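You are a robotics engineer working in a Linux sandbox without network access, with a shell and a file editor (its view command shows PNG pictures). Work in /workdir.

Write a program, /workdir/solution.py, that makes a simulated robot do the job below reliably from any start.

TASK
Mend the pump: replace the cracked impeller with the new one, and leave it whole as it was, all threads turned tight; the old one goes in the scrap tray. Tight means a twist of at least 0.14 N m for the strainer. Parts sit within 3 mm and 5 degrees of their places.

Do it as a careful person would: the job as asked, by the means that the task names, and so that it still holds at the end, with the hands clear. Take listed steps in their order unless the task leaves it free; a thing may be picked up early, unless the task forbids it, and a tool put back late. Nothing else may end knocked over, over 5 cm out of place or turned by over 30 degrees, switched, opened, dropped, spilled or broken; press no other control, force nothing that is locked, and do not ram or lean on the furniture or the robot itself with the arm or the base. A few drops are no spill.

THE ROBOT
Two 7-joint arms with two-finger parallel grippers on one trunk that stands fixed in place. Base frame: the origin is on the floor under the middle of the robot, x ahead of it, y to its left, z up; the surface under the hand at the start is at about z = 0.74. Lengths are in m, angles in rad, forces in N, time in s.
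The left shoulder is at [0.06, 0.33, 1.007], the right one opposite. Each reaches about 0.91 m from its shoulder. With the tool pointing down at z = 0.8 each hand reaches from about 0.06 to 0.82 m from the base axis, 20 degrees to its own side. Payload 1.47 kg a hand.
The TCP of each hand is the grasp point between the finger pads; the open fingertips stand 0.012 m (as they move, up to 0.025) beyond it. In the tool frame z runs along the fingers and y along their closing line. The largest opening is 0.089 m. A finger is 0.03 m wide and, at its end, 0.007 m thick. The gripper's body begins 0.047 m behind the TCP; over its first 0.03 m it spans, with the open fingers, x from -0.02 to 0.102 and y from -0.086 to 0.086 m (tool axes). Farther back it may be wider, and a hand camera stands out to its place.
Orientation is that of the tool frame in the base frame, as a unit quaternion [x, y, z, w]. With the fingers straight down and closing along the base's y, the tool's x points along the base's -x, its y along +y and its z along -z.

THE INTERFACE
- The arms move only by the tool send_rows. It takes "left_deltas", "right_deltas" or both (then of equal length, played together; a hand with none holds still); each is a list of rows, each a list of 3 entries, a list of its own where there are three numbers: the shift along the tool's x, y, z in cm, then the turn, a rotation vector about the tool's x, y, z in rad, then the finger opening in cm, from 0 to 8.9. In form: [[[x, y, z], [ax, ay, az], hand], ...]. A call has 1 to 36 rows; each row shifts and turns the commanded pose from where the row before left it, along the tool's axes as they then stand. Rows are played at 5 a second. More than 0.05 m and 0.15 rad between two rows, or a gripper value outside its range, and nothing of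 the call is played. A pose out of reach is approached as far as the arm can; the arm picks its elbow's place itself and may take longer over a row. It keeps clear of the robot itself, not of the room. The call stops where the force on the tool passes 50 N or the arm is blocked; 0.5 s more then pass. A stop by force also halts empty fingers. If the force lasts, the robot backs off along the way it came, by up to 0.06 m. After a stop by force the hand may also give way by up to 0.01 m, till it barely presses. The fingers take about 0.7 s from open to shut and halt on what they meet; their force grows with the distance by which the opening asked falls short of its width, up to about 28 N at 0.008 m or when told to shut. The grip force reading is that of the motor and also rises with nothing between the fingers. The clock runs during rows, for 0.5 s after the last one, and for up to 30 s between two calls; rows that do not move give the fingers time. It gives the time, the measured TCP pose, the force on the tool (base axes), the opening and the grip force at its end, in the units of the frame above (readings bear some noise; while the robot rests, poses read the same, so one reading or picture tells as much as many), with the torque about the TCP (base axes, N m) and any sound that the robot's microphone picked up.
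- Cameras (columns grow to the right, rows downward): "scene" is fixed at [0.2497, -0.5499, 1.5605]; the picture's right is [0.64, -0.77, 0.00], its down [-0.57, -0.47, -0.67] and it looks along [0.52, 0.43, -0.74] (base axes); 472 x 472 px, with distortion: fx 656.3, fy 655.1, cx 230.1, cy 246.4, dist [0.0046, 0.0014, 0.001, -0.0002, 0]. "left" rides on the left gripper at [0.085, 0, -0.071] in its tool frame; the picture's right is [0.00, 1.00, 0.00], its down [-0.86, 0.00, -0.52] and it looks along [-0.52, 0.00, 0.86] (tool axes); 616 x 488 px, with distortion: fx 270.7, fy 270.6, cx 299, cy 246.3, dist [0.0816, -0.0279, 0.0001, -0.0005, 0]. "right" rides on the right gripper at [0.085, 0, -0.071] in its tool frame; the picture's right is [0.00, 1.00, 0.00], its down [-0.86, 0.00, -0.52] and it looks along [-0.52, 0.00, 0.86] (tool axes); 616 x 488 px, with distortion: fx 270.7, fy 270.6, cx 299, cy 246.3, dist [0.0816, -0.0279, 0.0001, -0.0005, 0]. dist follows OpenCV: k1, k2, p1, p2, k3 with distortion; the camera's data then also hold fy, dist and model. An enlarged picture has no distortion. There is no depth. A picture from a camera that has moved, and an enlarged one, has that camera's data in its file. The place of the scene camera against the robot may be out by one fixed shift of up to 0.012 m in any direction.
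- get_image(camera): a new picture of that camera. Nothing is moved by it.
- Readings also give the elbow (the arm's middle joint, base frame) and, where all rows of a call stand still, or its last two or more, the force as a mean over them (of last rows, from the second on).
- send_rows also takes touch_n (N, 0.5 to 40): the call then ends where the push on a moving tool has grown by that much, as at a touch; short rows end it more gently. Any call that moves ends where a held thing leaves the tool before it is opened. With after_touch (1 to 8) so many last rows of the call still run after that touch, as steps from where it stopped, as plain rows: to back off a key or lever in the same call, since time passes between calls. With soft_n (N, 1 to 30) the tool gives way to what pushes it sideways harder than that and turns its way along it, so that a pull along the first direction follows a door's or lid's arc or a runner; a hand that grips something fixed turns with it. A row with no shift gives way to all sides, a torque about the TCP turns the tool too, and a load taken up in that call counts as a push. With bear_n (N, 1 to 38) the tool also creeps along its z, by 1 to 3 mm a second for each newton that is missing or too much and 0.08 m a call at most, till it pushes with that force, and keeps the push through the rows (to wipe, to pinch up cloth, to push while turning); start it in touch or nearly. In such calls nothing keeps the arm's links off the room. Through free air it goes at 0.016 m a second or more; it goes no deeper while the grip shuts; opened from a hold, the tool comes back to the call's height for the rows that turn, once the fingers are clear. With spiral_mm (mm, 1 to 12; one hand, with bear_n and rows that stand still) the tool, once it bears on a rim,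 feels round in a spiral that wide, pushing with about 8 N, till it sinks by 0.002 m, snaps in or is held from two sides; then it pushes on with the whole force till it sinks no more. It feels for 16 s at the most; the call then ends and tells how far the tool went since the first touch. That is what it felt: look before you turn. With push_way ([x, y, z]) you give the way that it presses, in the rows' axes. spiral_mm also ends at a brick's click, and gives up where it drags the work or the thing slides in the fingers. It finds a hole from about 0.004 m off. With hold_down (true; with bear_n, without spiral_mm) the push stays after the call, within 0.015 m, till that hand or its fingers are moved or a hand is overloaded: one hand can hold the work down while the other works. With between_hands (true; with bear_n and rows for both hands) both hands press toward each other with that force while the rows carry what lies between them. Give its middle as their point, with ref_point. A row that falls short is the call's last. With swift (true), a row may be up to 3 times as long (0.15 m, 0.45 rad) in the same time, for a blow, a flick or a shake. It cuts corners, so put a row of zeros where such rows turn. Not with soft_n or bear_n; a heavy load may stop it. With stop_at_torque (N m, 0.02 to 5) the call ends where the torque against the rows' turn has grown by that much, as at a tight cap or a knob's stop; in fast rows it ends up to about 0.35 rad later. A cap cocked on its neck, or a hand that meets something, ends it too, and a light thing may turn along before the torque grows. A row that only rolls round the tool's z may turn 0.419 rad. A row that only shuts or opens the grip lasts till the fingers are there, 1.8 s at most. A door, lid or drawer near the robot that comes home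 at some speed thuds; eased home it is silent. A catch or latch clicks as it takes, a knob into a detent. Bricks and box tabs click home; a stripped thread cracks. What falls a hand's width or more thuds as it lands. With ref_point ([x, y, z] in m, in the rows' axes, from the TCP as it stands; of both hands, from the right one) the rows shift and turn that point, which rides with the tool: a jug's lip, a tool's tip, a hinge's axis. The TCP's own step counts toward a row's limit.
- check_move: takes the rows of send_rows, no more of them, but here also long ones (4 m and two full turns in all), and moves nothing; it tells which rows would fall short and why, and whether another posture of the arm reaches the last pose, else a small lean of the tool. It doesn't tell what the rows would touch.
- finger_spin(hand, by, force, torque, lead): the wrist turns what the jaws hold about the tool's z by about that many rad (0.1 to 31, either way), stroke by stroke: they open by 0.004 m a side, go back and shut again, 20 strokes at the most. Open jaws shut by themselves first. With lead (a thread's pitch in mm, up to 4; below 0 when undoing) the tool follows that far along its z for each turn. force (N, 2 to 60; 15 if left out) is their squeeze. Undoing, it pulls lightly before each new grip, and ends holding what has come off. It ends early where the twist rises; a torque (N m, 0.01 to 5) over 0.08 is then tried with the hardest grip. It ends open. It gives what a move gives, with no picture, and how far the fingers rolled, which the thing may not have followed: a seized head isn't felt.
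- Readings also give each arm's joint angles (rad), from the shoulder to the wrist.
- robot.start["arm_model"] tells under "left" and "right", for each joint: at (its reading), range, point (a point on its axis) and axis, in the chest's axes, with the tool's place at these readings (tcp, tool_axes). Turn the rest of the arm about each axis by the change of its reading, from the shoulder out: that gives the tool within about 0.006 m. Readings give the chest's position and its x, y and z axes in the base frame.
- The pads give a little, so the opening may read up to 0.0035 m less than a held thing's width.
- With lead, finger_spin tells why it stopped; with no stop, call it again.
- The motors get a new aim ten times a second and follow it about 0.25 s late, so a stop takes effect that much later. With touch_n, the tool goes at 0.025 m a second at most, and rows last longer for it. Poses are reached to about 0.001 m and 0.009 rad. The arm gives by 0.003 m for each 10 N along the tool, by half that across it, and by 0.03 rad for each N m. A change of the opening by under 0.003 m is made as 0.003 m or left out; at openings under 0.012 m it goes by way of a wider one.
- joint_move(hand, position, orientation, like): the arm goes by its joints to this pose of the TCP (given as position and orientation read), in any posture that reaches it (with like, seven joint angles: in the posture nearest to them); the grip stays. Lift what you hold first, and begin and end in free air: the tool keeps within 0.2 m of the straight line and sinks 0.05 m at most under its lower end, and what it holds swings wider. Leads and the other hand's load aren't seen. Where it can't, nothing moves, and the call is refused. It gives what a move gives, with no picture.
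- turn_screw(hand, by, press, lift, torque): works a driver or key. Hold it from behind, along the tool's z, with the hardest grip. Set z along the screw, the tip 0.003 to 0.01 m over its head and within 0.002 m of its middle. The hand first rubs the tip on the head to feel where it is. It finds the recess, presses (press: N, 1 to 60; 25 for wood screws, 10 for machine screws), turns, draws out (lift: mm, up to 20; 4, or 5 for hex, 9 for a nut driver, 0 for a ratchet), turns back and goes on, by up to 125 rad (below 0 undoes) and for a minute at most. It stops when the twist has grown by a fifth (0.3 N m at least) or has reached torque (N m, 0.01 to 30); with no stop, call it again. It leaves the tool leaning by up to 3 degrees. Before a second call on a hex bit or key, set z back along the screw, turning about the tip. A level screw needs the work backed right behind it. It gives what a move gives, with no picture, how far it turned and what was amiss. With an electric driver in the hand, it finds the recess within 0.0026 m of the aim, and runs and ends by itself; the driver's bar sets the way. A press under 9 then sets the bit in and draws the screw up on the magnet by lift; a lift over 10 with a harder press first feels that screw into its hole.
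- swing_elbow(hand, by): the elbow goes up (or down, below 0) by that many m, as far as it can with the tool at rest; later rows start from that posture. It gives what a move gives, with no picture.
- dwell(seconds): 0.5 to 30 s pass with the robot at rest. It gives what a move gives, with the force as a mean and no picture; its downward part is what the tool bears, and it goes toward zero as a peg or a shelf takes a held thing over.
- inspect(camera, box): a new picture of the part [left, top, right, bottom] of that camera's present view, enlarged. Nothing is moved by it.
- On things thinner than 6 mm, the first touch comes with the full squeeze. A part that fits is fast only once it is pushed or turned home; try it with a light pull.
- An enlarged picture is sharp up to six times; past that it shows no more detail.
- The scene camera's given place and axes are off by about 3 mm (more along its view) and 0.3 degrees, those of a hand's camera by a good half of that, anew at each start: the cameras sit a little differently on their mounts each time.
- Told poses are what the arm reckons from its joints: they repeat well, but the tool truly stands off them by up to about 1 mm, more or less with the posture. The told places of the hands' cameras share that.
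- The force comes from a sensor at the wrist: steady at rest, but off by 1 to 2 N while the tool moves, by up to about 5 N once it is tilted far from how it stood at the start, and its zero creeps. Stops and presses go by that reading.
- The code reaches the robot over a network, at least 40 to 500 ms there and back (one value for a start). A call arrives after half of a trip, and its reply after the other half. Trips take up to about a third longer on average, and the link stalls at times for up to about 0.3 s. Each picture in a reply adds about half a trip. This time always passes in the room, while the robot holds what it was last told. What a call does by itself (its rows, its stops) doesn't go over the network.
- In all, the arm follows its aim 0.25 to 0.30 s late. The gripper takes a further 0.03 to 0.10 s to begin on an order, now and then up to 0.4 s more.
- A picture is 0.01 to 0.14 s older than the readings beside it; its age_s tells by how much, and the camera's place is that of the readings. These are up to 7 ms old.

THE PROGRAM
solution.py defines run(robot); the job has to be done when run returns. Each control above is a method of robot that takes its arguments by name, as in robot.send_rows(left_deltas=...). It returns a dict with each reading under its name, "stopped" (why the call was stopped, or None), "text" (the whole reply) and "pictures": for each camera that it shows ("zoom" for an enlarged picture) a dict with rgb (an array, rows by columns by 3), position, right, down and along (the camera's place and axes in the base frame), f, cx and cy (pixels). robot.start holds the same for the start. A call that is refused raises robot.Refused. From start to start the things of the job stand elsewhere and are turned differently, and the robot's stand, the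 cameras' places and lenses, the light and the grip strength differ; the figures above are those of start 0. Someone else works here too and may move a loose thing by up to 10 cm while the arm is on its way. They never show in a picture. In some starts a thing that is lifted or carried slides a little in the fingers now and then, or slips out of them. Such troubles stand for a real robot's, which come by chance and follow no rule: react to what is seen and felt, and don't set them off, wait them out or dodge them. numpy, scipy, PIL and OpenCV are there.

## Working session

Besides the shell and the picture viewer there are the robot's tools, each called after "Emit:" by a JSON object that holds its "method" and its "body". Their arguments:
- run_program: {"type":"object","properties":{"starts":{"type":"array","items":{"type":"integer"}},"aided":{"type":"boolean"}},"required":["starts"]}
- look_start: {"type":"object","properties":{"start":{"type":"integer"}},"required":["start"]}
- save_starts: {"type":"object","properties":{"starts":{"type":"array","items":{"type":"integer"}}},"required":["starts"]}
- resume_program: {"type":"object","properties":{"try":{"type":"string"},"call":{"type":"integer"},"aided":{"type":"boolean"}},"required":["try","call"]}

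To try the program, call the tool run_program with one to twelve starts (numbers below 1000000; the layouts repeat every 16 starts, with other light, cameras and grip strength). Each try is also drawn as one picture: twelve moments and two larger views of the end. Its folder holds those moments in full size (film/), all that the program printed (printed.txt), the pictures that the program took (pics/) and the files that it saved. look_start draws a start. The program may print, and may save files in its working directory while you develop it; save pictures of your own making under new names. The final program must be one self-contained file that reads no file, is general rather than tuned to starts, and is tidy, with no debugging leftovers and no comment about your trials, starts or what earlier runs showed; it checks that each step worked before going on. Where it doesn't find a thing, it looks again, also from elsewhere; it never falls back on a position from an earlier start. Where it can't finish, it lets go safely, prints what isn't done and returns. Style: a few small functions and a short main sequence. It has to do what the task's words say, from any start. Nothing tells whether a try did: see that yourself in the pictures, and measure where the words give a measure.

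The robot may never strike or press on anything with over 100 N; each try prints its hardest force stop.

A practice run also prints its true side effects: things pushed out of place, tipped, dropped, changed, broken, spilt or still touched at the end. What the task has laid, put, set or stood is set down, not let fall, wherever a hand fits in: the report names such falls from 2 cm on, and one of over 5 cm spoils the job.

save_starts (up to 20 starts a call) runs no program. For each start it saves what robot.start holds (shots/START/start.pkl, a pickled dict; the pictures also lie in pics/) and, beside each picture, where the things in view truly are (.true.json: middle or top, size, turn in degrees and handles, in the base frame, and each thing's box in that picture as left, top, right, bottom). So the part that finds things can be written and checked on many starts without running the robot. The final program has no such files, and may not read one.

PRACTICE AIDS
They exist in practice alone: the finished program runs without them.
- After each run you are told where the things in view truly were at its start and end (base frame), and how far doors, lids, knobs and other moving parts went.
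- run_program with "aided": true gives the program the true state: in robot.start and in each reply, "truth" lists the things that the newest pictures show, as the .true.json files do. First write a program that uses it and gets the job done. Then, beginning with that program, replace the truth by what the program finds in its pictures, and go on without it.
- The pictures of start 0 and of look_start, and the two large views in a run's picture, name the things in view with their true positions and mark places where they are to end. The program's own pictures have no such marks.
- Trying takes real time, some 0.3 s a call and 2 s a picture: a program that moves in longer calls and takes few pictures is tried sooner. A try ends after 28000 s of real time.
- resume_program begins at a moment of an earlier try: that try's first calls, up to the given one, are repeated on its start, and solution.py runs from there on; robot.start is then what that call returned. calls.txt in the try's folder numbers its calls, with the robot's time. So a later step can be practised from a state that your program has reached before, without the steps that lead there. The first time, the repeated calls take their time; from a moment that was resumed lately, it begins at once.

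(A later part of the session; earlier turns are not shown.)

```bash
cd /workdir; d=$(ls -d runs/* | tail -1); ls $d | head -8; du -sh $d; df -h . | tail -1; grep -E 'fit[0-9]|PRINT|STOP|Error|File' $d/log.txt | cut -c1-230
```

```text
calls.txt
film
film.png
fit01.jpg
fit01.pkl
fit02.jpg
fit02.pkl
fit03.jpg
106M	runs/009_start0
/dev/vda        252G  1.6G   80G   2% /
    fit1 #4 strainer [ 0.677  -0.1463  0.8825] axis=[0. 0. 1.] score=0.61 err=[ 7.  -6.3 -0.5] tilt=0
    fit2 #10 strainer [ 0.672  -0.1402  0.8825] axis=[0. 0. 1.] score=0.49 err=[ 2.  -0.2 -0.5] tilt=0
    fit3 #13 strainer [ 0.6721 -0.1402  0.8825] axis=[0. 0. 1.] score=0.49 err=[ 2.1 -0.2 -0.5] tilt=0
    fit4 #17 strainer [ 0.6701 -0.1421  0.8825] axis=[0. 0. 1.] score=0.47 err=[ 0.1 -2.1 -0.5] tilt=0
    fit5 #21 strainer [ 0.6711 -0.141   0.8825] axis=[0. 0. 1.] score=0.51 err=[ 1.1  -0.95 -0.5 ] tilt=0
#24 t=132 bring>pick>unscrew>spin r p=[ 0.6708 -0.1411  0.8975] yaw=6 tilt=0.4 F=[ 0.   0.  -0.4] op=0.0572 gf=27.7 q7=-2.79 STOP it has come off its thread and is still held {'fingers rolled': -3.665, 'strokes': 2}
#33 t=150 bring>set_aside>put_down>feel>send r p=[ 0.4708 -0.141   0.7782] yaw=-27 tilt=0.3 F=[0.  0.1 0.1] op=0.0572 gf=26.7 q7=-2.09 STOP stopped in row 16 (right hand): the force on the tool changed by as much as was asked; the
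    fit6 #37 strainer [ 0.4712 -0.1414  0.7725] axis=[0. 0. 1.] score=0.51 err=[ 1.2  -1.35  0.5 ] tilt=0
    fit7 #42 pump cover [ 0.6715 -0.1417  0.8785] axis=[0. 0. 1.] score=0.89 err=[ 1.5  -1.65  0.5 ] tilt=0
#53 t=185 bring>set_aside>put_down>feel>send r p=[ 0.4704 -0.0214  0.7743] yaw=-14 tilt=0.3 F=[-0.2 -0.1  0.6] op=0.0482 gf=28.5 q7=-2.01 STOP stopped in row 16 (right hand): the force on the tool changed by as much as was asked; 
    fit8 #57 pump cover [ 0.4715 -0.0215  0.7565] axis=[0. 0. 1.] score=0.87 err=[ 2.5  -0.45  0.5 ] tilt=0
    fit9 #65 cracked impeller [ 0.6718 -0.1414  0.8795] axis=[0. 0. 1.] score=0.63 err=[ 1.8  -1.35  0.5 ] tilt=0
#73 t=217 bring>scrap>put_down>feel>send r p=[0.6123 0.0418 0.7843] yaw=-17 tilt=0.3 F=[0.1 0.  0.4] op=0.0148 gf=27.5 q7=-2.06 STOP stopped in row 17 (right hand): the force on the tool changed by as much as was asked; the comman
    fit10 #77 cracked impeller [0.6132 0.0413 0.7555] axis=[0. 0. 1.] score=0.72 err=[ 2.1919 -1.7486  0.5   ] tilt=0
    fit11 #81 new impeller [ 0.6372 -0.3017  0.7515] axis=[0. 0. 1.] score=0.76 err=[ 6.2 -5.7  0.5] tilt=0
    fit12 #86 new impeller [ 0.6326 -0.296   0.7515] axis=[0. 0. 1.] score=0.74 err=[1.6 0.  0.5] tilt=0
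    fit13 #89 new impeller [ 0.6328 -0.2961  0.7515] axis=[0. 0. 1.] score=0.71 err=[ 1.8 -0.1  0.5] tilt=0
    fit14 #100 new impeller [ 0.6717 -0.1416  0.8795] axis=[0. 0. 1.] score=0.71 err=[ 1.7  -1.55  0.5 ] tilt=0
    fit15 #105 pump cover [ 0.4708 -0.0219  0.7565] axis=[0. 0. 1.] score=0.87 err=[ 1.8  -0.85  0.5 ] tilt=0
    fit16 #116 pump cover [ 0.6725 -0.1418  0.8785] axis=[0. 0. 1.] score=0.84 err=[ 2.5  -1.75  0.5 ] tilt=0
    fit17 #121 strainer [ 0.4714 -0.1412  0.7725] axis=[0. 0. 1.] score=0.55 err=[ 1.4  -1.15  0.5 ] tilt=0
#128 t=347 bring>mount>feel>send r p=[ 0.671  -0.1417  0.894 ] yaw=-46 tilt=0.1 F=[ 0.4 -0.8  0.6] op=0.0572 gf=27.8 q7=-1.90 STOP stopped in row 27 (right hand): the force on the tool changed by as much as was asked; the commande
    fit18 #132 strainer [ 0.6753 -0.1459  0.8825] axis=[0. 0. 1.] score=0.32 err=[ 5.3  -5.85 -6.5 ] tilt=0
PRINT the strainer is not where it was thought to be; trying again
    fit19 #136 strainer [0.0668 0.4294 0.7725] axis=[0. 0. 1.] score=0.09 err=[-603.2  569.4 -116.5] tilt=0
    fit20 #137 strainer [0.143  0.3099 0.7725] axis=[0. 0. 1.] score=0.08 err=[-527.   449.9 -116.5] tilt=0
    fit21 #138 strainer [ 0.8294 -0.2189  0.7725] axis=[0. 0. 1.] score=0.07 err=[ 159.4  -78.9 -116.5] tilt=0
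    fit22 #139 strainer [ 0.7676 -0.3832  0.7725] axis=[0. 0. 1.] score=0.10 err=[  97.6 -243.2 -116.5] tilt=0
    fit23 #140 strainer [ 0.7205 -0.1101  0.7725] axis=[0. 0. 1.] score=0.16 err=[  50.5   29.9 -116.5] tilt=0
    fit24 #146 strainer [ 0.7559 -0.0699  0.7725] axis=[0. 0. 1.] score=0.26 err=[  85.9   70.1 -116.5] tilt=0
    fit25 #147 strainer [0.8316 0.2221 0.7725] axis=[0. 0. 1.] score=0.20 err=[ 161.6  362.1 -116.5] tilt=0
    fit26 #148 strainer [0.6172 0.0166 0.7725] axis=[0. 0. 1.] score=0.20 err=[ -52.8  156.6 -116.5] tilt=0
    fit27 #149 strainer [0.808  0.1945 0.7725] axis=[0. 0. 1.] score=0.20 err=[ 138.   334.5 -116.5] tilt=0
    fit28 #150 strainer [0.0745 0.4274 0.7725] axis=[0. 0. 1.] score=0.09 err=[-595.5  567.4 -116.5] tilt=0
    fit29 #158 strainer [ 0.4784 -0.1564  0.7725] axis=[0. 0. 1.] score=0.10 err=[-191.6  -16.4 -116.5] tilt=0
    fit30 #159 strainer [ 0.7528 -0.0696  0.7725] axis=[0. 0. 1.] score=0.24 err=[  82.8   70.4 -116.5] tilt=0
    fit31 #160 strainer [ 0.7738 -0.1104  0.7725] axis=[0. 0. 1.] score=0.19 err=[ 103.8   29.6 -116.5] tilt=0
    fit32 #161 strainer [0.7136 0.0849 0.7725] axis=[0. 0. 1.] score=0.07 err=[  43.6  224.9 -116.5] tilt=0
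    fit33 #162 strainer [ 0.8294 -0.219   0.7725] axis=[0. 0. 1.] score=0.07 err=[ 159.4  -79.  -116.5] tilt=0
    fit34 #170 strainer [ 0.7537 -0.0687  0.7725] axis=[0. 0. 1.] score=0.26 err=[  83.7   71.3 -116.5] tilt=0
    fit35 #171 strainer [ 0.8293 -0.2188  0.7725] axis=[0. 0. 1.] score=0.07 err=[ 159.3  -78.8 -116.5] tilt=0
    fit36 #172 strainer [0.0659 0.428  0.7725] axis=[0. 0. 1.] score=0.11 err=[-604.1  568.  -116.5] tilt=0
    fit37 #173 strainer [ 0.6386 -0.0549  0.7725] axis=[0. 0. 1.] score=0.18 err=[ -31.4   85.1 -116.5] tilt=0
    fit38 #174 strainer [0.1521 0.3257 0.7725] axis=[0. 0. 1.] score=0.09 err=[-517.9  465.7 -116.5] tilt=0
    fit39 #182 strainer [ 0.4654 -0.1779  0.7725] axis=[0. 0. 1.] score=0.15 err=[-204.6  -37.9 -116.5] tilt=0
    fit40 #183 strainer [ 0.7563 -0.07    0.7725] axis=[0. 0. 1.] score=0.26 err=[  86.3   70.  -116.5] tilt=0
    fit41 #184 strainer [ 0.7744 -0.1101  0.7725] axis=[0. 0. 1.] score=0.18 err=[ 104.4   29.9 -116.5] tilt=0
    fit42 #185 strainer [ 0.6436 -0.196   0.7725] axis=[0. 0. 1.] score=0.19 err=[ -26.4  -56.  -116.5] tilt=0
    fit43 #186 strainer [ 0.8294 -0.2189  0.7725] axis=[0. 0. 1.] score=0.08 err=[ 159.4  -78.9 -116.5] tilt=0
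    fit44 #194 strainer [ 0.7526 -0.069   0.7725] axis=[0. 0. 1.] score=0.26 err=[  82.6   71.  -116.5] tilt=0
    fit45 #195 strainer [ 0.6328 -0.4599  0.7725] axis=[0. 0. 1.] score=0.13 err=[ -37.2 -319.9 -116.5] tilt=0
    fit46 #196 strainer [ 0.7647 -0.3614  0.7725] axis=[0. 0. 1.] score=0.13 err=[  94.7 -221.4 -116.5] tilt=0
    fit47 #197 strainer [0.0726 0.4274 0.7725] axis=[0. 0. 1.] score=0.11 err=[-597.4  567.4 -116.5] tilt=0
    fit48 #198 strainer [0.1498 0.3456 0.7725] axis=[0. 0. 1.] score=0.09 err=[-520.2  485.6 -116.5] tilt=0
    fit49 #206 strainer [ 0.7485 -0.0716  0.7725] axis=[0. 0. 1.] score=0.23 err=[  78.5   68.4 -116.5] tilt=0
    fit50 #207 strainer [ 0.4822 -0.1538  0.7725] axis=[0. 0. 1.] score=0.07 err=[-187.8  -13.8 -116.5] tilt=0
    fit51 #208 strainer [ 0.7731 -0.1104  0.7725] axis=[0. 0. 1.] score=0.17 err=[ 103.1   29.6 -116.5] tilt=0
    fit52 #209 strainer [0.5054 0.6271 0.7725] axis=[0. 0. 1.] score=0.01 err=[-164.6  767.1 -116.5] tilt=0
    fit53 #210 strainer [ 0.8294 -0.2189  0.7725] axis=[0. 0. 1.] score=0.07 err=[ 159.4  -78.9 -116.5] tilt=0
    fit54 #218 strainer [0.745  0.0696 0.7725] axis=[0. 0. 1.] score=0.17 err=[  75.   209.6 -116.5] tilt=0
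    fit55 #219 strainer [ 0.7557 -0.0699  0.7725] axis=[0. 0. 1.] score=0.26 err=[  85.7   70.1 -116.5] tilt=0
    fit56 #220 strainer [ 0.2723 -0.1737  0.7725] axis=[0. 0. 1.] score=0.15 err=[-397.7  -33.7 -116.5] tilt=0
    fit57 #221 strainer [ 0.6294 -0.1258  0.7725] axis=[0. 0. 1.] score=0.13 err=[ -40.6   14.2 -116.5] tilt=0
    fit58 #222 strainer [0.5331 0.005  0.7725] axis=[0. 0. 1.] score=0.15 err=[-136.9  145.  -116.5] tilt=0
    fit59 #230 strainer [0.1613 0.6099 0.7725] axis=[0. 0. 1.] score=0.14 err=[-508.7  749.9 -116.5] tilt=0
    fit60 #231 strainer [ 0.4793 -0.1539  0.7725] axis=[0. 0. 1.] score=0.08 err=[-190.7  -13.9 -116.5] tilt=0
    fit61 #232 strainer [0.7044 0.2615 0.7725] axis=[0. 0. 1.] score=0.16 err=[  34.4  401.5 -116.5] tilt=0
    fit62 #233 strainer [ 0.7518 -0.0676  0.7725] axis=[0. 0. 1.] score=0.25 err=[  81.8   72.4 -116.5] tilt=0
    fit63 #234 strainer [0.0011 0.5072 0.7725] axis=[0. 0. 1.] score=0.12 err=[-668.9  647.2 -116.5] tilt=0
PRINT Not finished: the strainer was not found.
```

```bash
cd /workdir && cat dev/p1.py
```

```text
"""Mend the pump: take off strainer and cover, scrap the cracked impeller, fit the new one, close up.

Parts are found by colour and measured by fitting their known outlines to enlarged pictures.
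Each move of a part is repeated until a picture shows the part where it belongs.
Lengths are in m, angles in rad, places in the base frame.
"""
from dataclasses import dataclass
from itertools import product

import cv2
import numpy as np
from scipy import ndimage, optimize
from scipy.spatial.transform import Rotation

TABLE = 0.74
UP = np.array([0.0, 0.0, 1.0])


@dataclass(frozen=True)
class Part:
    """A round part. Heights count along its axis from its foot."""
    name: str
    colour: str
    solids: tuple       # (radius, from, to) of the cylinders that it is made of
    hole: float         # radius of the inner edge on its top face
    seat: float         # height of its foot when it is fitted on the pump
    width: float        # where the fingers hold it
    grip: float         # height of the TCP when they do
    marks: tuple = ()   # straight edges that repeat round it: (outward, sideways, up) of both ends
    repeats: int = 1

    @property
    def height(self):
        return self.solids[-1][2]

    @property
    def radius(self):
        return self.solids[0][0]


VANE = tuple(((0.009, s, 0.012), (0.017, s, 0.012)) for s in (-0.001, 0.001))
WINDOW = tuple(((0.024, s, 0.008), (0.024, s, 0.015)) for s in (-0.0045, 0.0045))
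IMPELLER = (((0.0181, 0, 0.003), (0.0076, 0.003, 0.023)), 0.0033, TABLE + 0.128, 0.015, 0.040, VANE, 6)
NEW = Part("new impeller", "white", *IMPELLER)
OLD = Part("cracked impeller", "brown", *IMPELLER)
COVER = Part("pump cover", "blue", ((0.0243, 0, 0.033),), 0.0098, TABLE + 0.122, 0.048, 0.034, WINDOW, 8)
STRAINER = Part("strainer", "black", ((0.029, 0, 0.0505), (0.0148, 0.0505, 0.065)), 0.0135,
                TABLE + 0.110, 0.058, 0.036)


@dataclass
class Pose:
    """The middle of a part, the way its axis points and how well a picture agreed with that."""
    centre: np.ndarray
    axis: np.ndarray
    score: float = 0.0


class Failure(Exception):
    """The job cannot go on."""


class Mishap(Exception):
    """A step went wrong, and is to be tried again after a fresh look."""


def unit(vector):
    return vector / np.linalg.norm(vector, axis=-1, keepdims=True)


def apart(a, b):
    """The distance between two places as seen from above."""
    return np.linalg.norm(np.asarray(a)[..., :2] - np.asarray(b)[..., :2], axis=-1)


def turned(rotation_vector):
    return Rotation.from_rotvec(rotation_vector).as_matrix()


def wrapped(angle, period=2 * np.pi):
    return (angle + period / 2) % period - period / 2


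def grid(centre, half, step):
    """Points in a level square round a centre, rows along x and columns along y."""
    ticks = np.arange(-round(half / step), round(half / step) + 1) * step
    return centre + np.stack([*np.meshgrid(ticks, ticks, indexing="ij"), np.zeros((len(ticks),) * 2)], -1)


def disc(radius):
    return cv2.getStructuringElement(cv2.MORPH_ELLIPSE, (2 * round(radius) + 1,) * 2)


# ---------------------------------------------------------------- seeing

class View:
    """A picture with its camera's geometry, sorted into colours by comparing it with the table top."""

    def __init__(self, picture, table_rgb=None, shift=0.0, fingers=()):
        self.picture, self.rgb = picture, picture["rgb"].astype(np.float32)
        self.eye = np.array(picture["position"]) + shift
        self.axes = np.array([picture[name] for name in ("right", "down", "along")])
        self.clear = np.ones(self.rgb.shape[:2], np.float32)
        for corners in fingers:
            self.paint(self.clear, corners, 0)
        if table_rgb is None:
            table_rgb = self.table_colour()
        self.table_rgb = table_rgb
        red, green, blue = np.log((cv2.GaussianBlur(self.rgb, (0, 0), 0.8) + 3) / (table_rgb + 3)).transpose(2, 0, 1)
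        warm, cold, light = red - green, blue - green, green
        grey = (np.abs(warm + 0.1) < 0.17) & (cold > 0.14) & (cold < 0.55)
        blue = (warm < -0.3) & (cold > 0.4)
        masks = {"table": (np.abs(warm) < 0.09) & (cold > -0.35) & (cold < 0.13) & (np.abs(light) < 0.45),
                 "white": grey & (light > -0.55),
                 "black": (light < -0.65) & (warm < 0.25) & ~blue & ((cold > 0) | (light < -1.5)),
                 "brown": (light < -0.4) & (np.abs(warm) < 0.3) & (cold < -0.15),
                 "blue": blue,
                 "red": warm > 0.55}
        self.masks = {name: mask * self.clear for name, mask in masks.items()}

    def table_colour(self):
        """The commonest warm colour on the table ahead of the robot."""
        rgb = self.sample(self.rgb, grid(np.array([0.5, 0, TABLE]), 0.25, 0.01)).reshape(-1, 3)
        return np.median(rgb[(rgb[:, 0] > 1.35 * rgb[:, 2]) & (rgb[:, 0] < 1.5 * rgb[:, 1]) & (rgb[:, 1] > 60)], 0)

    def project(self, points):
        p = self.picture
        x, y, z = np.moveaxis((points - self.eye) @ self.axes.T, -1, 0)
        x, y = x / np.maximum(z, 1e-3), y / np.maximum(z, 1e-3)
        k1, k2 = p.get("dist", (0, 0))[:2]
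        r2 = np.minimum(x * x + y * y, 2.5)
        scale = 1 + k1 * r2 + k2 * r2 * r2
        return np.stack([p["cx"] + p["f"] * x * scale, p["cy"] + p.get("fy", p["f"]) * y * scale], -1)

    def sample(self, image, points):
        """What an image of this view shows at a 2D array of points; 0 outside it."""
        return cv2.remap(image, self.project(points).astype(np.float32), None, cv2.INTER_LINEAR)

    def paint(self, image, corners, value):
        pixels = np.clip(self.project(corners), -5000, 5000).round().astype(np.int32)
        cv2.fillConvexPoly(image, cv2.convexHull(pixels), value)

    def edges(self, blur):
        """Edge strength, 0 to 1, times cosine and sine of twice the edge's direction."""
        smooth = cv2.GaussianBlur(np.sqrt(self.rgb + 8), (0, 0), blur)
        gx, gy = cv2.Sobel(smooth, -1, 1, 0), cv2.Sobel(smooth, -1, 0, 1)
        xx, yy, xy = (gx * gx).sum(2), (gy * gy).sum(2), (gx * gy).sum(2)
        scale = np.sqrt(xx + yy + 1e-9) * (np.sqrt(xx + yy) + 2.0 / np.hypot(blur, 1.5))
        return np.dstack([xx - yy, 2 * xy]) * (self.clear / scale)[..., None]

    def agreement(self, edges, points, tangents, shifts):
        """How well the picture's edges follow the model's, for each shift of the model."""
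        dx, dy = (self.project(points + 1e-4 * tangents) - self.project(points)).T
        twice = 2 * np.arctan2(dx, -dy)
        moved = points + shifts.reshape(-1, 1, 3)
        found = self.sample(edges, moved)
        seen = np.maximum(self.sample(self.clear, moved).sum(1), 0.6 * len(points))
        return (found[..., 0] @ np.cos(twice) + found[..., 1] @ np.sin(twice)) / seen


def circle(pose, part, radius, height, count=40):
    """Points and tangents of a circle round a part's axis."""
    first = unit(np.cross(pose.axis, [0.3, 0.5, 0.01]))
    angles = np.linspace(0, 2 * np.pi, count, endpoint=False)[:, None]
    spokes = np.cos(angles) * first + np.sin(angles) * np.cross(pose.axis, first)
    return pose.centre + (height - part.height / 2) * pose.axis + radius * spokes, np.cross(pose.axis, spokes)


def segment(start, end, count=10):
    return np.linspace(start, end, count), np.tile(unit(end - start), (count, 1))


def unhidden(curves, pose, part, eye):
    """The points and tangents of those curves that the part itself leaves in sight."""
    points, tangents = (np.concatenate(column) for column in zip(*curves))
    path = points[:, None] + np.arange(0.001, 0.07, 0.001)[:, None] * unit(eye - points)[:, None] - pose.centre
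    along = path @ pose.axis
    across, height = np.sqrt(np.abs((path ** 2).sum(-1) - along ** 2)), along + part.height / 2
    hidden = sum((across < r - 3e-4) & (height > low) & (height < high - 1e-4) for r, low, high in part.solids).any(1)
    return points[~hidden], tangents[~hidden]


def outline(pose, part, eye):
    """The edges that a part shows to an eye: its rims and the flanks of its cylinders."""
    curves = [circle(pose, part, part.hole, part.height, 20)]
    side = unit(np.cross(pose.axis, eye - pose.centre))
    for radius, low, high in part.solids:
        curves += [circle(pose, part, radius, high)] + [circle(pose, part, radius, low)] * (low == 0)
        ends = [pose.centre + (h - part.height / 2) * pose.axis for h in (low, high)]
        curves += [segment(ends[0] + s * side, ends[1] + s * side) for s in (-radius, radius) if high - low > 0.005]
    return unhidden(curves, pose, part, eye)


def coloured(view, pose, part):
    """The share of a part's silhouette that has its colour."""
    inside = np.zeros_like(view.clear)
    for radius, *heights in part.solids:
        view.paint(inside, np.concatenate([circle(pose, part, radius, h)[0] for h in heights]), 1)
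    return (view.masks[part.colour] * inside).sum() / max((view.clear * inside).sum(), 1)


def fit(view, part, guesses, spread):
    """Of the guessed poses, each shifted level by up to spread, the one that suits the picture best."""
    pixel = (guesses[0].centre - view.eye) @ view.axes[2] / view.picture["f"]
    for step, half in ((0.0015, spread), (0.0005, 0.002), (0.0001, 0.0006)):
        edges, shifts = view.edges(max(1.0, 0.5 * step / pixel)), grid(np.zeros(3), half, step).reshape(-1, 3)
        found = []
        for guess in guesses:
            scores = view.agreement(edges, *outline(guess, part, view.eye), shifts)
            found.append(Pose(guess.centre + shifts[scores.argmax()], guess.axis, scores.max()))
        guesses = sorted(found, key=lambda pose: -pose.score)[:6]
    best = guesses[0]
    best.score *= min(1.0, coloured(view, best, part) / 0.5)
    return best


def twist(view, pose, part):
    """How an upright part is turned about its axis, as told by its vanes or windows."""
    edges, foot = view.edges(1.5), pose.centre - part.height / 2 * UP
    angles = np.linspace(0, 2 * np.pi / part.repeats, 60, endpoint=False)
    scores = []
    for angle in angles:
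        turns = [turned((angle + 2 * np.pi * k / part.repeats) * UP) for k in range(part.repeats)]
        curves = [segment(foot + turn @ a, foot + turn @ b) for turn in turns for a, b in part.marks]
        scores.append(view.agreement(edges, *unhidden(curves, pose, part, view.eye), np.zeros(3))[0])
    return angles[np.argmax(scores)]


def blobs(view, colour, radius, height):
    """Places at that height where the view shows a round patch of that colour, with their ranks."""
    cell = 0.003
    points = grid(np.array([0.6, 0, height]), 0.6, cell)
    mask = view.sample(view.masks[colour], points)
    inner, outer = (cv2.filter2D(mask, -1, k / k.sum()) for k in (disc(radius / cell), disc(2.2 * radius / cell)))
    rank = inner - 1.3 * outer
    peaks = (rank == ndimage.maximum_filter(rank, round(2 * radius / cell))) & (rank > 0.15)
    return list(zip(rank[peaks], points[peaks]))


def fingertip(opening):
    """How far the fingertips stand beyond the TCP."""
    return np.interp(opening, (0.02, 0.048, 0.07, 0.089), (0.025, 0.023, 0.019, 0.0125))


def gripper_boxes(opening):
    """Pads, fingers, knuckles and body in the tool frame, each as its spans along x, y and z."""
    gap, tip = opening / 2 - 0.002, fingertip(opening) + 0.002
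    links = ((0.0165, 0.012, 0.0, 0.016), (0.0165, 0.019, 0.014, 0.045), (0.018, 0.034, 0.045, 0.07))
    return [((-x, x), sorted((side * gap, side * (gap + y))), (tip - top, tip - low))
            for x, y, low, top in links for side in (-1, 1)] + [((-0.02, 0.024), (-0.06, 0.06), (-0.065, -0.047))]
```

```bash
cd /workdir && cat dev/p2.py
```

```text
class Camera:
    """One of the robot's cameras; hand is the hand that it rides on."""

    def __init__(self, robot, name, hand=None):
        self.robot, self.name, self.hand = robot, name, hand
        self.offset, self.table_rgb = np.zeros(3), None
        self.last = self.view_of(robot.start["pictures"][name])
        self.table_rgb = self.last.table_rgb

    def view_of(self, picture):
        if self.hand is None:
            return View(picture, self.table_rgb)
        position, axes = self.hand.position, self.hand.axes
        fingers = [position + np.array(list(product(*box))) @ axes.T for box in gripper_boxes(self.hand.gap)]
        return View(picture, self.table_rgb, axes @ self.offset, fingers)

    def look(self):
        self.last = self.view_of(self.robot.get_image(camera=self.name)["pictures"][self.name])
        return self.last

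    def enlarge(self, point, half):
        """An enlarged view of what lies within half of a point in the last view."""
        size = np.array(self.last.clear.shape[::-1])
        depth = max((point - self.last.eye) @ self.last.axes[2], 0.05)
        span = size * np.clip(2 * half * self.last.picture["f"] / depth / size[1], 1 / 6, 0.8)
        corner = np.clip(self.last.project(point) - span / 2, 0, size - span)
        box = [int(value) for value in (*corner, *(corner + span))]
        return self.view_of(self.robot.inspect(camera=self.name, box=box)["pictures"]["zoom"])


# ---------------------------------------------------------------- moving

SHUT = 0.0
OPEN = 0.089
REACH = 0.642           # from shoulder to wrist
CRUISE = TABLE + 0.21   # the TCP's height when it passes over the pump
HOVER = 0.04            # the TCP's height over a part that it looks at


def yaw_of(axes):
    return np.arctan2(-axes[0, 1], axes[1, 1])


def pointing_down(yaw):
    return turned(yaw * UP) @ np.diag([-1.0, 1.0, -1.0])


@dataclass
class Load:
    """A part in the fingers: its middle and its axis in the tool frame, and its twist less the tool's yaw."""
    part: Part
    centre: np.ndarray
    axis: np.ndarray
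    twist: float = 0.0


class Hand:
    """One arm with its gripper and camera."""

    def __init__(self, robot, side):
        self.robot, self.side, self.sign = robot, side, 1 if side == "left" else -1
        self.shoulder = np.array([0.06, 0.33 * self.sign, 1.007])
        self.opening, self.load = OPEN, None
        self.read(robot.start)
        self.camera = Camera(robot, side, self)

    def read(self, reply):
        self.position = np.array(reply[self.side + "_position"])
        self.axes = Rotation.from_quat(reply[self.side + "_orientation"]).as_matrix()
        self.gap = reply[self.side + "_opening"]
        self.wrist = reply[self.side + "_joint angles"][6]
        return reply["stopped"]

    def heading(self, position):
        x, y, _ = position - self.shoulder
        return np.arctan2(y, x)

    def facing(self, position, roll=0.9):
        """Tool axes pointing down, with the wrist so far round from where the camera faces the shoulder."""
        return pointing_down(self.heading(position) + self.sign * roll)

    def roll(self, position, axes):
        """The reverse of facing. The wrist's end stops lie on both sides of roll 0."""
        return self.sign * (yaw_of(axes) - self.heading(position)) % (2 * np.pi)

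    def stretch(self, position, axes):
        arm = position - 0.247 * axes[:, 2] - self.shoulder
        along = arm @ axes[:, 2]
        return np.hypot(np.linalg.norm(arm - along * axes[:, 2]) - 0.076, along)

    def lean(self, position, axes):
        """The least rotation, away from the shoulder, that brings the tool into reach of a place."""
        outward = unit(np.cross(position - self.shoulder, UP))
        for angle in np.arange(0, 0.7, 0.02):
            if self.stretch(position, turned(angle * outward) @ axes) <= REACH:
                break
        return angle * outward

    def leaning(self, position, axes):
        return turned(self.lean(position, axes)) @ axes

    def send(self, rows, **options):
        """Play rows and tell why they were stopped. Raises a mishap when the load is gone."""
        rows = [[(100 * shift).tolist(), turn.tolist(), round(100 * self.opening, 2)] for shift, turn in rows]
        stopped = None
        while rows and not stopped:
            stopped = self.read(self.robot.send_rows(**{self.side + "_deltas": rows[:36]}, **options))
            rows = rows[36:]
        if self.load and (self.gap < 0.5 * self.load.part.width or "left the tool" in (stopped or "")):
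            part, self.load = self.load.part, None
            raise Mishap(f"the {part.name} slipped out of the fingers")
        return stopped

    def rows(self, position, axes, step):
        """Rows along a straight line, with the wrist rolling the way round that its stops allow."""
        roll = self.wrist + np.pi + wrapped(self.roll(self.position, self.axes) - self.wrist - np.pi)
        yaw = self.sign * (self.roll(position, axes) - roll) + self.heading(position) - self.heading(self.position)
        if abs(wrapped(yaw)) < 0.1 and apart(position, self.position) < 0.03:
            yaw = wrapped(yaw)
        tilt = Rotation.from_matrix(self.axes.T @ turned(-yaw * UP) @ axes).as_rotvec()
        way = position - self.position
        count = int(max(np.linalg.norm(way) / step, (abs(yaw) + np.linalg.norm(tilt)) / 0.13)) + 1
        frames = [turned(t * yaw * UP) @ self.axes @ turned(t * tilt) for t in np.linspace(0, 1, count + 1)]
        return [(a.T @ way / count, Rotation.from_matrix(a.T @ b).as_rotvec()) for a, b in zip(frames, frames[1:])]

    def move(self, position, axes, step=0.025):
        """Go straight to a pose through free air."""
        stopped = self.send(self.rows(position, axes, step))
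        if stopped or np.linalg.norm(position - self.position) > 0.012:
            raise Mishap(f"the {self.side} hand did not get to {position.round(3)}: {stopped or 'out of reach'}")

    def feel(self, position, axes, step=0.003, touch_n=4, **options):
        """Go slowly to a pose, and tell whether something was touched on the way."""
        return bool(self.send(self.rows(position, axes, step), touch_n=touch_n, **options))

    def wait(self, rows=1, **options):
        return self.send([(np.zeros(3), np.zeros(3))] * rows, **options)

    def set_opening(self, opening):
        self.opening = min(opening, OPEN)
        self.wait()

    def release(self):
        self.load = None
        self.set_opening(self.gap + 0.022)

    def rise(self, height, step=0.025):
        if self.position[2] < height - 0.003:
            above = np.array([*self.position[:2], height])
            self.move(above, self.leaning(above, self.axes), step)

    def spin(self, angle, **options):
        """Turn the strainer stroke by stroke, and tell why that stopped."""
        lead = np.sign(angle) * PITCH
        stopped = self.read(self.robot.finger_spin(hand=self.side, by=angle, lead=lead, force=20, **options))
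        self.opening = self.gap
        return stopped or ""


# ---------------------------------------------------------------- the bench

PITCH = 2.0             # of the strainer's thread, in mm
TIGHT = 0.22            # N m
SURE = 0.36             # the least score of a fit that is believed
TRAY_FLOOR = 0.004
CELL = 0.005
CELLS = grid(np.array([0.6, 0.0, TABLE]), 0.65, CELL)


def bare_table(views):
    """The cells in which at least one of the views shows the bare table top."""
    bare = np.uint8(sum(view.sample(view.masks["table"], CELLS) > 0.5 for view in views) > 0)
    return cv2.morphologyEx(cv2.morphologyEx(bare, cv2.MORPH_OPEN, disc(1)), cv2.MORPH_CLOSE, disc(1)) > 0


class Bench:
    """The robot's hands and cameras, and what they have found out about the things on the table."""

    def __init__(self, robot):
        self.hands = [Hand(robot, "left"), Hand(robot, "right")]
        self.cameras = [hand.camera for hand in self.hands] + [Camera(robot, "scene")]
        self.bare = bare_table([camera.last for camera in self.cameras])
        self.pump = self.fitter = self.tray = None
        self.poses, self.twists = {}, {}

    def survey(self):
        """New views from all cameras; returns the cells that are bare now."""
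        bare = bare_table([camera.look() for camera in self.cameras])
        self.bare |= bare
        return bare

    def on_pump(self, pose):
        return self.pump is not None and apart(pose.centre, self.pump) < 0.02

    def in_tray(self, pose):
        return self.tray is not None and apart(pose.centre, self.tray) < 0.04

    def seated(self, part):
        return Pose(np.array([*self.pump[:2], part.seat + part.height / 2]), UP)

    def obstacles(self, bare, but=None):
        """Points that stand for the things on the table, except for the part in pose but."""
        taken = ~bare
        for pose in self.poses.values():
            taken |= apart(CELLS, pose.centre) < 0.025
        if but is not None:
            taken &= apart(CELLS, but.centre) > 0.04
        low = apart(CELLS, self.tray) < 0.08 if self.tray is not None else np.zeros_like(taken)
        from_pump = apart(CELLS, self.pump)
        layers = ((0.02, taken), (0.05, taken & ~low), (0.09, taken & ~low), (0.06, from_pump < 0.085),
                  (0.10, from_pump < 0.065), (0.14, from_pump < 0.035), (0.17, from_pump < 0.035))
        return np.concatenate([CELLS[cells] + height * UP for height, cells in layers])

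    def travel(self, hand, position, axes):
        """Take a hand to a pose: up, across and down, with the other hand out of the way."""
        for other in self.hands:
            home = np.array([0.30, 0.36 * other.sign, 1.12])
            if other is not hand and apart(other.position, home) > 0.02:
                self.cross(other, home, other.facing(home, 0.5))
        self.cross(hand, position, axes)

    def cross(self, hand, position, axes):
        line = np.linspace(hand.position, position, 20)
        height = CRUISE if self.pump is None or apart(line, self.pump).min() < 0.18 else TABLE + 0.125
        if apart(hand.position, position) > 0.03 or abs(wrapped(yaw_of(axes) - yaw_of(hand.axes))) > 0.2:
            hand.rise(height)
            above = np.array([*position[:2], max(height, position[2])])
            hand.move(above, hand.leaning(above, axes))
        hand.move(position, hand.leaning(position, axes))


def clearance(obstacles, position, axes, opening):
    """The room that the gripper has at the side when it comes down to a pose."""
    near = (obstacles[apart(obstacles, position) < 0.2] - position) @ axes
    body = ((-0.035, 0.11), (-0.06, 0.06), (-0.2, -0.04))
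    room = 0.05
    for xs, ys, zs in gripper_boxes(opening) + [body]:
        x, y, _ = near[near[:, 2] < zs[1]].T
        dx, dy = np.abs(x - np.mean(xs)) - np.ptp(xs) / 2, np.abs(y - np.mean(ys)) - np.ptp(ys) / 2
        room = np.maximum(dx, dy).min(initial=room)
    return room


# ---------------------------------------------------------------- finding

def viewpoints(bench):
    """Look from where the cameras are, then from one place after another; yields after each look."""
    bench.survey()
    yield
    middle = bench.pump if bench.pump is not None else np.array([0.55, 0.0, 0.0])
    for x, y, roll in ((-0.18, 0.0, 0.9), (-0.04, 0.12, 3.6), (-0.15, 0.3, 0.6), (-0.25, 0.1, 3.1)):
        for hand in sorted(bench.hands, key=lambda hand: apart(hand.shoulder, middle)):
            place = np.array([middle[0] + x, middle[1] + y * hand.sign, TABLE + 0.32])
            hand.opening = OPEN
            bench.travel(hand, place, hand.facing(place, roll))
            bench.survey()
            yield


def spot(bench, part, foot, allowed):
    """The best fit of a part, with its foot at that height, among the patches of its colour."""
    patches = [(rank, place, camera) for camera in bench.cameras
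               for rank, place in blobs(camera.last, part.colour, part.radius, foot + part.height / 2) if allowed(place)]
    best = Pose(None, None)
    for _, place, camera in sorted(patches, key=lambda patch: -patch[0])[:5]:
        pose = fit(camera.enlarge(place, part.radius + 0.04), part, [Pose(place, UP)], 0.025)
        best = max(best, pose, key=lambda pose: pose.score)
        if best.score > SURE + 0.15:
            break
    return best if best.score > SURE else None


def measure(bench, hand, part, pose):
    """A close look at a part that is thought to have this pose; returns its true pose and the view."""
    bench.bare |= bare_table([hand.camera.look()])
    view = hand.camera.enlarge(pose.centre, part.radius + 0.022)
    found = fit(view, part, [pose], 0.025)
    if found.score < SURE:
        raise Mishap(f"the {part.name} is not where it was thought to be")
    if bench.on_pump(found):
        sight = found.centre - view.eye
        found.centre = view.eye + sight * ((bench.pump - view.eye)[:2] @ sight[:2]) / (sight[:2] @ sight[:2])
    return found, view


def over(part, pose):
    return pose.centre + (part.height / 2 + HOVER) * UP


def find_pump(bench):
    """Find the pump by its strainer. Two looks from opposite sides also tell the camera's error."""
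    for _ in viewpoints(bench):
        pose = spot(bench, STRAINER, STRAINER.seat, lambda place: 0.3 < place[0] < 0.8 and abs(place[1]) < 0.5)
        if pose is None:
            continue
        hand = min(bench.hands, key=lambda hand: apart(hand.shoulder, pose.centre))
        looks = []
        try:
            for roll in (np.pi / 2, np.pi / 2, 3 * np.pi / 2):
                place = over(STRAINER, pose)
                bench.travel(hand, place, hand.facing(place, roll))
                pose, _ = measure(bench, hand, STRAINER, pose)
                looks.append(pose.centre)
        except Mishap as mishap:
            print(f"{mishap}; looking again")
            continue
        bench.pump, bench.fitter = (looks[1] + looks[2]) / 2, hand
        hand.camera.offset = hand.axes.T @ (bench.pump - looks[2])
        bench.poses.update({part: bench.seated(part) for part in (STRAINER, COVER, OLD)})
        return
    raise Failure("the pump was not found")


def find(bench, part):
    """Where a part is; it is searched for when that is not known."""
    if part not in bench.poses:
        for _ in viewpoints(bench):
            near_bare = CELLS[bench.bare]
            pose = spot(bench, part, TABLE, lambda place: apart(near_bare, place).min() < 0.05 and place[0] < 0.85)
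            if pose:
                bench.poses[part] = pose
                break
        else:
            raise Failure(f"the {part.name} was not found")
    return bench.poses[part]


def tray_in(bench, view):
    """The middle of the scrap tray, if the view shows all or most of it."""
    red = np.uint8(view.sample(view.masks["red"], CELLS + 0.014 * UP) > 0.5)
    count, labels = cv2.connectedComponents(cv2.morphologyEx(red, cv2.MORPH_OPEN, disc(1)))
    for label in range(1, count):
        points = CELLS[labels == label]
        (x, y), sides, _ = cv2.minAreaRect(np.float32(points[:, :2]))
        if 0.075 < min(sides) < 0.125 and 0.095 < max(sides) < 0.14 and len(points) * CELL ** 2 > 0.005:
            if apart((x, y), bench.pump) > 0.1:
                return np.array([x, y, TABLE + TRAY_FLOOR])
    return None


def find_tray(bench):
    for _ in viewpoints(bench):
        for camera in bench.cameras:
            bench.tray = tray_in(bench, camera.last)
            if bench.tray is not None:
                return
    raise Failure("the scrap tray was not found")


# ---------------------------------------------------------------- handling

def approach_opening(part):
    return min(part.width + 0.024, OPEN)


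def grip_point(part, pose):
    return pose.centre + (part.grip - part.height / 2) * UP


def best_grasp(bench, part, pose, wanted):
    """The hand and the tool axes that take a part with most room and least lean; wanted is preferred."""
    position, obstacles = grip_point(part, pose), bench.obstacles(bench.bare, pose)
    if bench.on_pump(pose):
        return bench.fitter, bench.fitter.facing(position)
    choices = []
    for hand, roll in product(bench.hands, np.arange(0.5, 5.8, 0.2)):
        axes = hand.leaning(position + 0.02 * UP, hand.facing(position, roll))
        room = clearance(obstacles, position, axes, approach_opening(part))
        tilt = np.abs(axes[2, :2]) @ (0.1, 0.3)
        choices.append((min(room, 0.025) - tilt - 0.001 * abs(roll - 0.9) + 0.012 * (hand is wanted), hand, axes))
    return max(choices, key=lambda choice: choice[0])[1:]


def hover(bench, hand, part, pose, axes):
    """Bring the open hand right over a part; returns the part's pose and the last view of it."""
    hand.opening = approach_opening(part)
    for _ in range(3):
        bench.travel(hand, over(part, pose), axes)
        expected, (pose, view) = pose, measure(bench, hand, part, pose)
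        if apart(pose.centre, expected.centre) < 0.004:
            break
    return pose, view


def pick(bench, part, wanted):
    """Take a part and lift it clear; returns the hand that holds it."""
    pose = find(bench, part)
    del bench.poses[part]
    hand, axes = best_grasp(bench, part, pose, wanted)
    pose, view = hover(bench, hand, part, pose, axes)
    angle = twist(view, pose, part) if part.marks else 0.0
    if bench.on_pump(pose):
        bench.twists.setdefault(part.seat, angle)
    if hand.feel(grip_point(part, pose), axes):
        raise Mishap(f"the fingers met something on their way down to the {part.name}")
    offset = hand.axes.T @ (pose.centre - hand.position) * (1, 0, 1)
    load = Load(part, offset, axes.T @ UP, angle - yaw_of(hand.axes))
    if part is STRAINER and bench.on_pump(pose):
        unscrew(hand)
    hand.set_opening(SHUT)
    if abs(hand.gap - part.width) > 0.005:
        raise Mishap(f"the fingers did not close on the {part.name}")
    hand.load = load
    if bench.on_pump(pose):
        hand.rise(CRUISE, 0.005)
    return hand


def unscrew(hand):
    for _ in range(3):
        if "come off" in hand.spin(-25):
            return
    raise Failure("the strainer does not come off its thread")


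def placing(hand, foot, yaw):
    """The tool's pose, at that yaw, that stands its load upright with its foot at a place."""
    axes = pointing_down(yaw)
    axes = Rotation.align_vectors([UP], [axes @ hand.load.axis])[0].as_matrix() @ axes
    return foot + hand.load.part.height / 2 * UP - axes @ hand.load.centre, axes


def put_down(bench, hand, foot, yaw):
    """Lower the load till it stands, let go and look where it is."""
    part = hand.load.part
    position, axes = placing(hand, foot, yaw)
    axes = hand.leaning(position, axes)
    bench.travel(hand, position + 0.03 * UP, axes)
    if not hand.feel(position - 0.012 * UP, axes, 0.002, 3) or hand.position[2] > position[2] + 0.02:
        raise Mishap(f"the {part.name} did not meet the surface where it should")
    hand.release()
    pose = Pose(foot + part.height / 2 * UP, UP)
    hand.rise(over(part, pose)[2])
    bench.poses[part], _ = measure(bench, hand, part, pose)


def set_aside(bench, hand):
    """Stand the load on a bare patch of the table that both hands reach."""
    start = np.array([bench.pump[0] - 0.2, bench.pump[1], TABLE])
    position, axes = placing(hand, start, yaw_of(hand.facing(start)))
    if apart(hand.position, bench.pump) < 0.18:
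        bench.travel(hand, np.array([*position[:2], CRUISE]), axes)
    obstacles = bench.obstacles(bench.survey())
    choices = []
    for foot in grid(start, 0.2, 0.02).reshape(-1, 3):
        if all(0.25 < apart(foot, other.shoulder) < 0.66 for other in bench.hands):
            room = apart(obstacles, foot).min()
            choices.append((min(room, 0.1) - 0.05 * apart(foot, hand.position), foot))
    foot = max(choices, key=lambda choice: choice[0])[1]
    put_down(bench, hand, foot, yaw_of(hand.facing(foot)))


def scrap(bench, hand):
    """Stand the load in the scrap tray, or where the other hand can take it over."""
    yaw = yaw_of(hand.facing(bench.tray))
    position, axes = placing(hand, bench.tray, yaw)
    if np.linalg.norm(hand.lean(position, axes)) > 0.2:
        return set_aside(bench, hand)
    bench.travel(hand, position + 0.15 * UP, axes)
    tray = tray_in(bench, hand.camera.look())
    if tray is None:
        set_aside(bench, hand)
        return find_tray(bench)
    bench.tray, moved = tray, apart(tray, bench.tray) > 0.025
    return scrap(bench, hand) if moved else put_down(bench, hand, tray, yaw)


def mount(bench, hand):
    """Lower the load onto the pump, turned as the part there was, or hand it over for a better hold."""
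    part = hand.load.part
    if hand is not bench.fitter or hand.load.axis[2] > -0.999:
        return set_aside(bench, hand)
    yaw = yaw_of(hand.facing(bench.pump, 1.1))
    if part.marks:
        yaw += wrapped(bench.twists[part.seat] - hand.load.twist - yaw, 2 * np.pi / part.repeats)
    position, axes = placing(hand, np.array([*bench.pump[:2], part.seat]), yaw)
    bench.travel(hand, np.array([*position[:2], CRUISE]), axes)
    hand.feel(position - 0.003 * UP, axes, 0.001, 8, soft_n=1)
    if hand.position[2] > position[2] + (0.016 if part is STRAINER else 0.003):
        hand.wait(10, bear_n=5, spiral_mm=4)
    if hand.position[2] > position[2] + (0.02 if part is STRAINER else 0.01):
        hand.rise(CRUISE, 0.005)
        return set_aside(bench, hand)
    hand.release()
    hand.rise(over(part, bench.seated(part))[2])
    bench.poses[part], _ = measure(bench, hand, part, bench.seated(part))


def above_seat(bench, part):
    """How far a part is from lying home on the pump."""
    return np.linalg.norm(find(bench, part).centre - bench.seated(part).centre)


def bring(bench, part, put, done, wanted=None):
    """Take a part and put it somewhere, again and again until done() says that it is there."""
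    hand = None
    for _ in range(10):
        try:
            if hand is None or hand.load is None:
                if done():
                    return
                hand = pick(bench, part, wanted)
            put(bench, hand)
        except Mishap as mishap:
            print(f"{mishap}; trying again")
    raise Failure(f"the {part.name} could not be put in its place")


def tighten(bench):
    """Screw the strainer down until it is tight, and see that it has gone all the way."""
    hand = bench.fitter
    for _ in range(4):
        pose = bench.poses[STRAINER]
        position = grip_point(STRAINER, pose)
        hand.opening = approach_opening(STRAINER)
        bench.travel(hand, over(STRAINER, pose), hand.facing(position, 3.1))
        hand.feel(position, hand.facing(position, 3.1))
        tight = "torque asked for" in hand.spin(25, torque=TIGHT)
        hand.release()
        hand.rise(over(STRAINER, pose)[2])
        bench.poses[STRAINER], _ = measure(bench, hand, STRAINER, bench.seated(STRAINER))
        if tight and above_seat(bench, STRAINER) < 0.0025:
            return
    raise Failure("the strainer is not screwed tight")


def mend(bench):
    find_pump(bench)
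    for part in (STRAINER, COVER):
        bring(bench, part, set_aside, lambda: not bench.on_pump(find(bench, part)))
    find_tray(bench)
    nearest = min(bench.hands, key=lambda hand: apart(hand.shoulder, bench.tray))
    bring(bench, OLD, scrap, lambda: bench.in_tray(find(bench, OLD)), nearest)
    for part, play in ((NEW, 0.0025), (COVER, 0.0025), (STRAINER, 0.014)):
        bring(bench, part, mount, lambda: above_seat(bench, part) < play, bench.fitter)
    tighten(bench)


def run(robot):
    bench = Bench(robot)
    try:
        mend(bench)
        print("The pump is mended.")
    except (Failure, Mishap) as failure:
        print(f"Not finished: {failure}.")
    for hand in bench.hands:
        hand.rise(CRUISE + 0.05)
```

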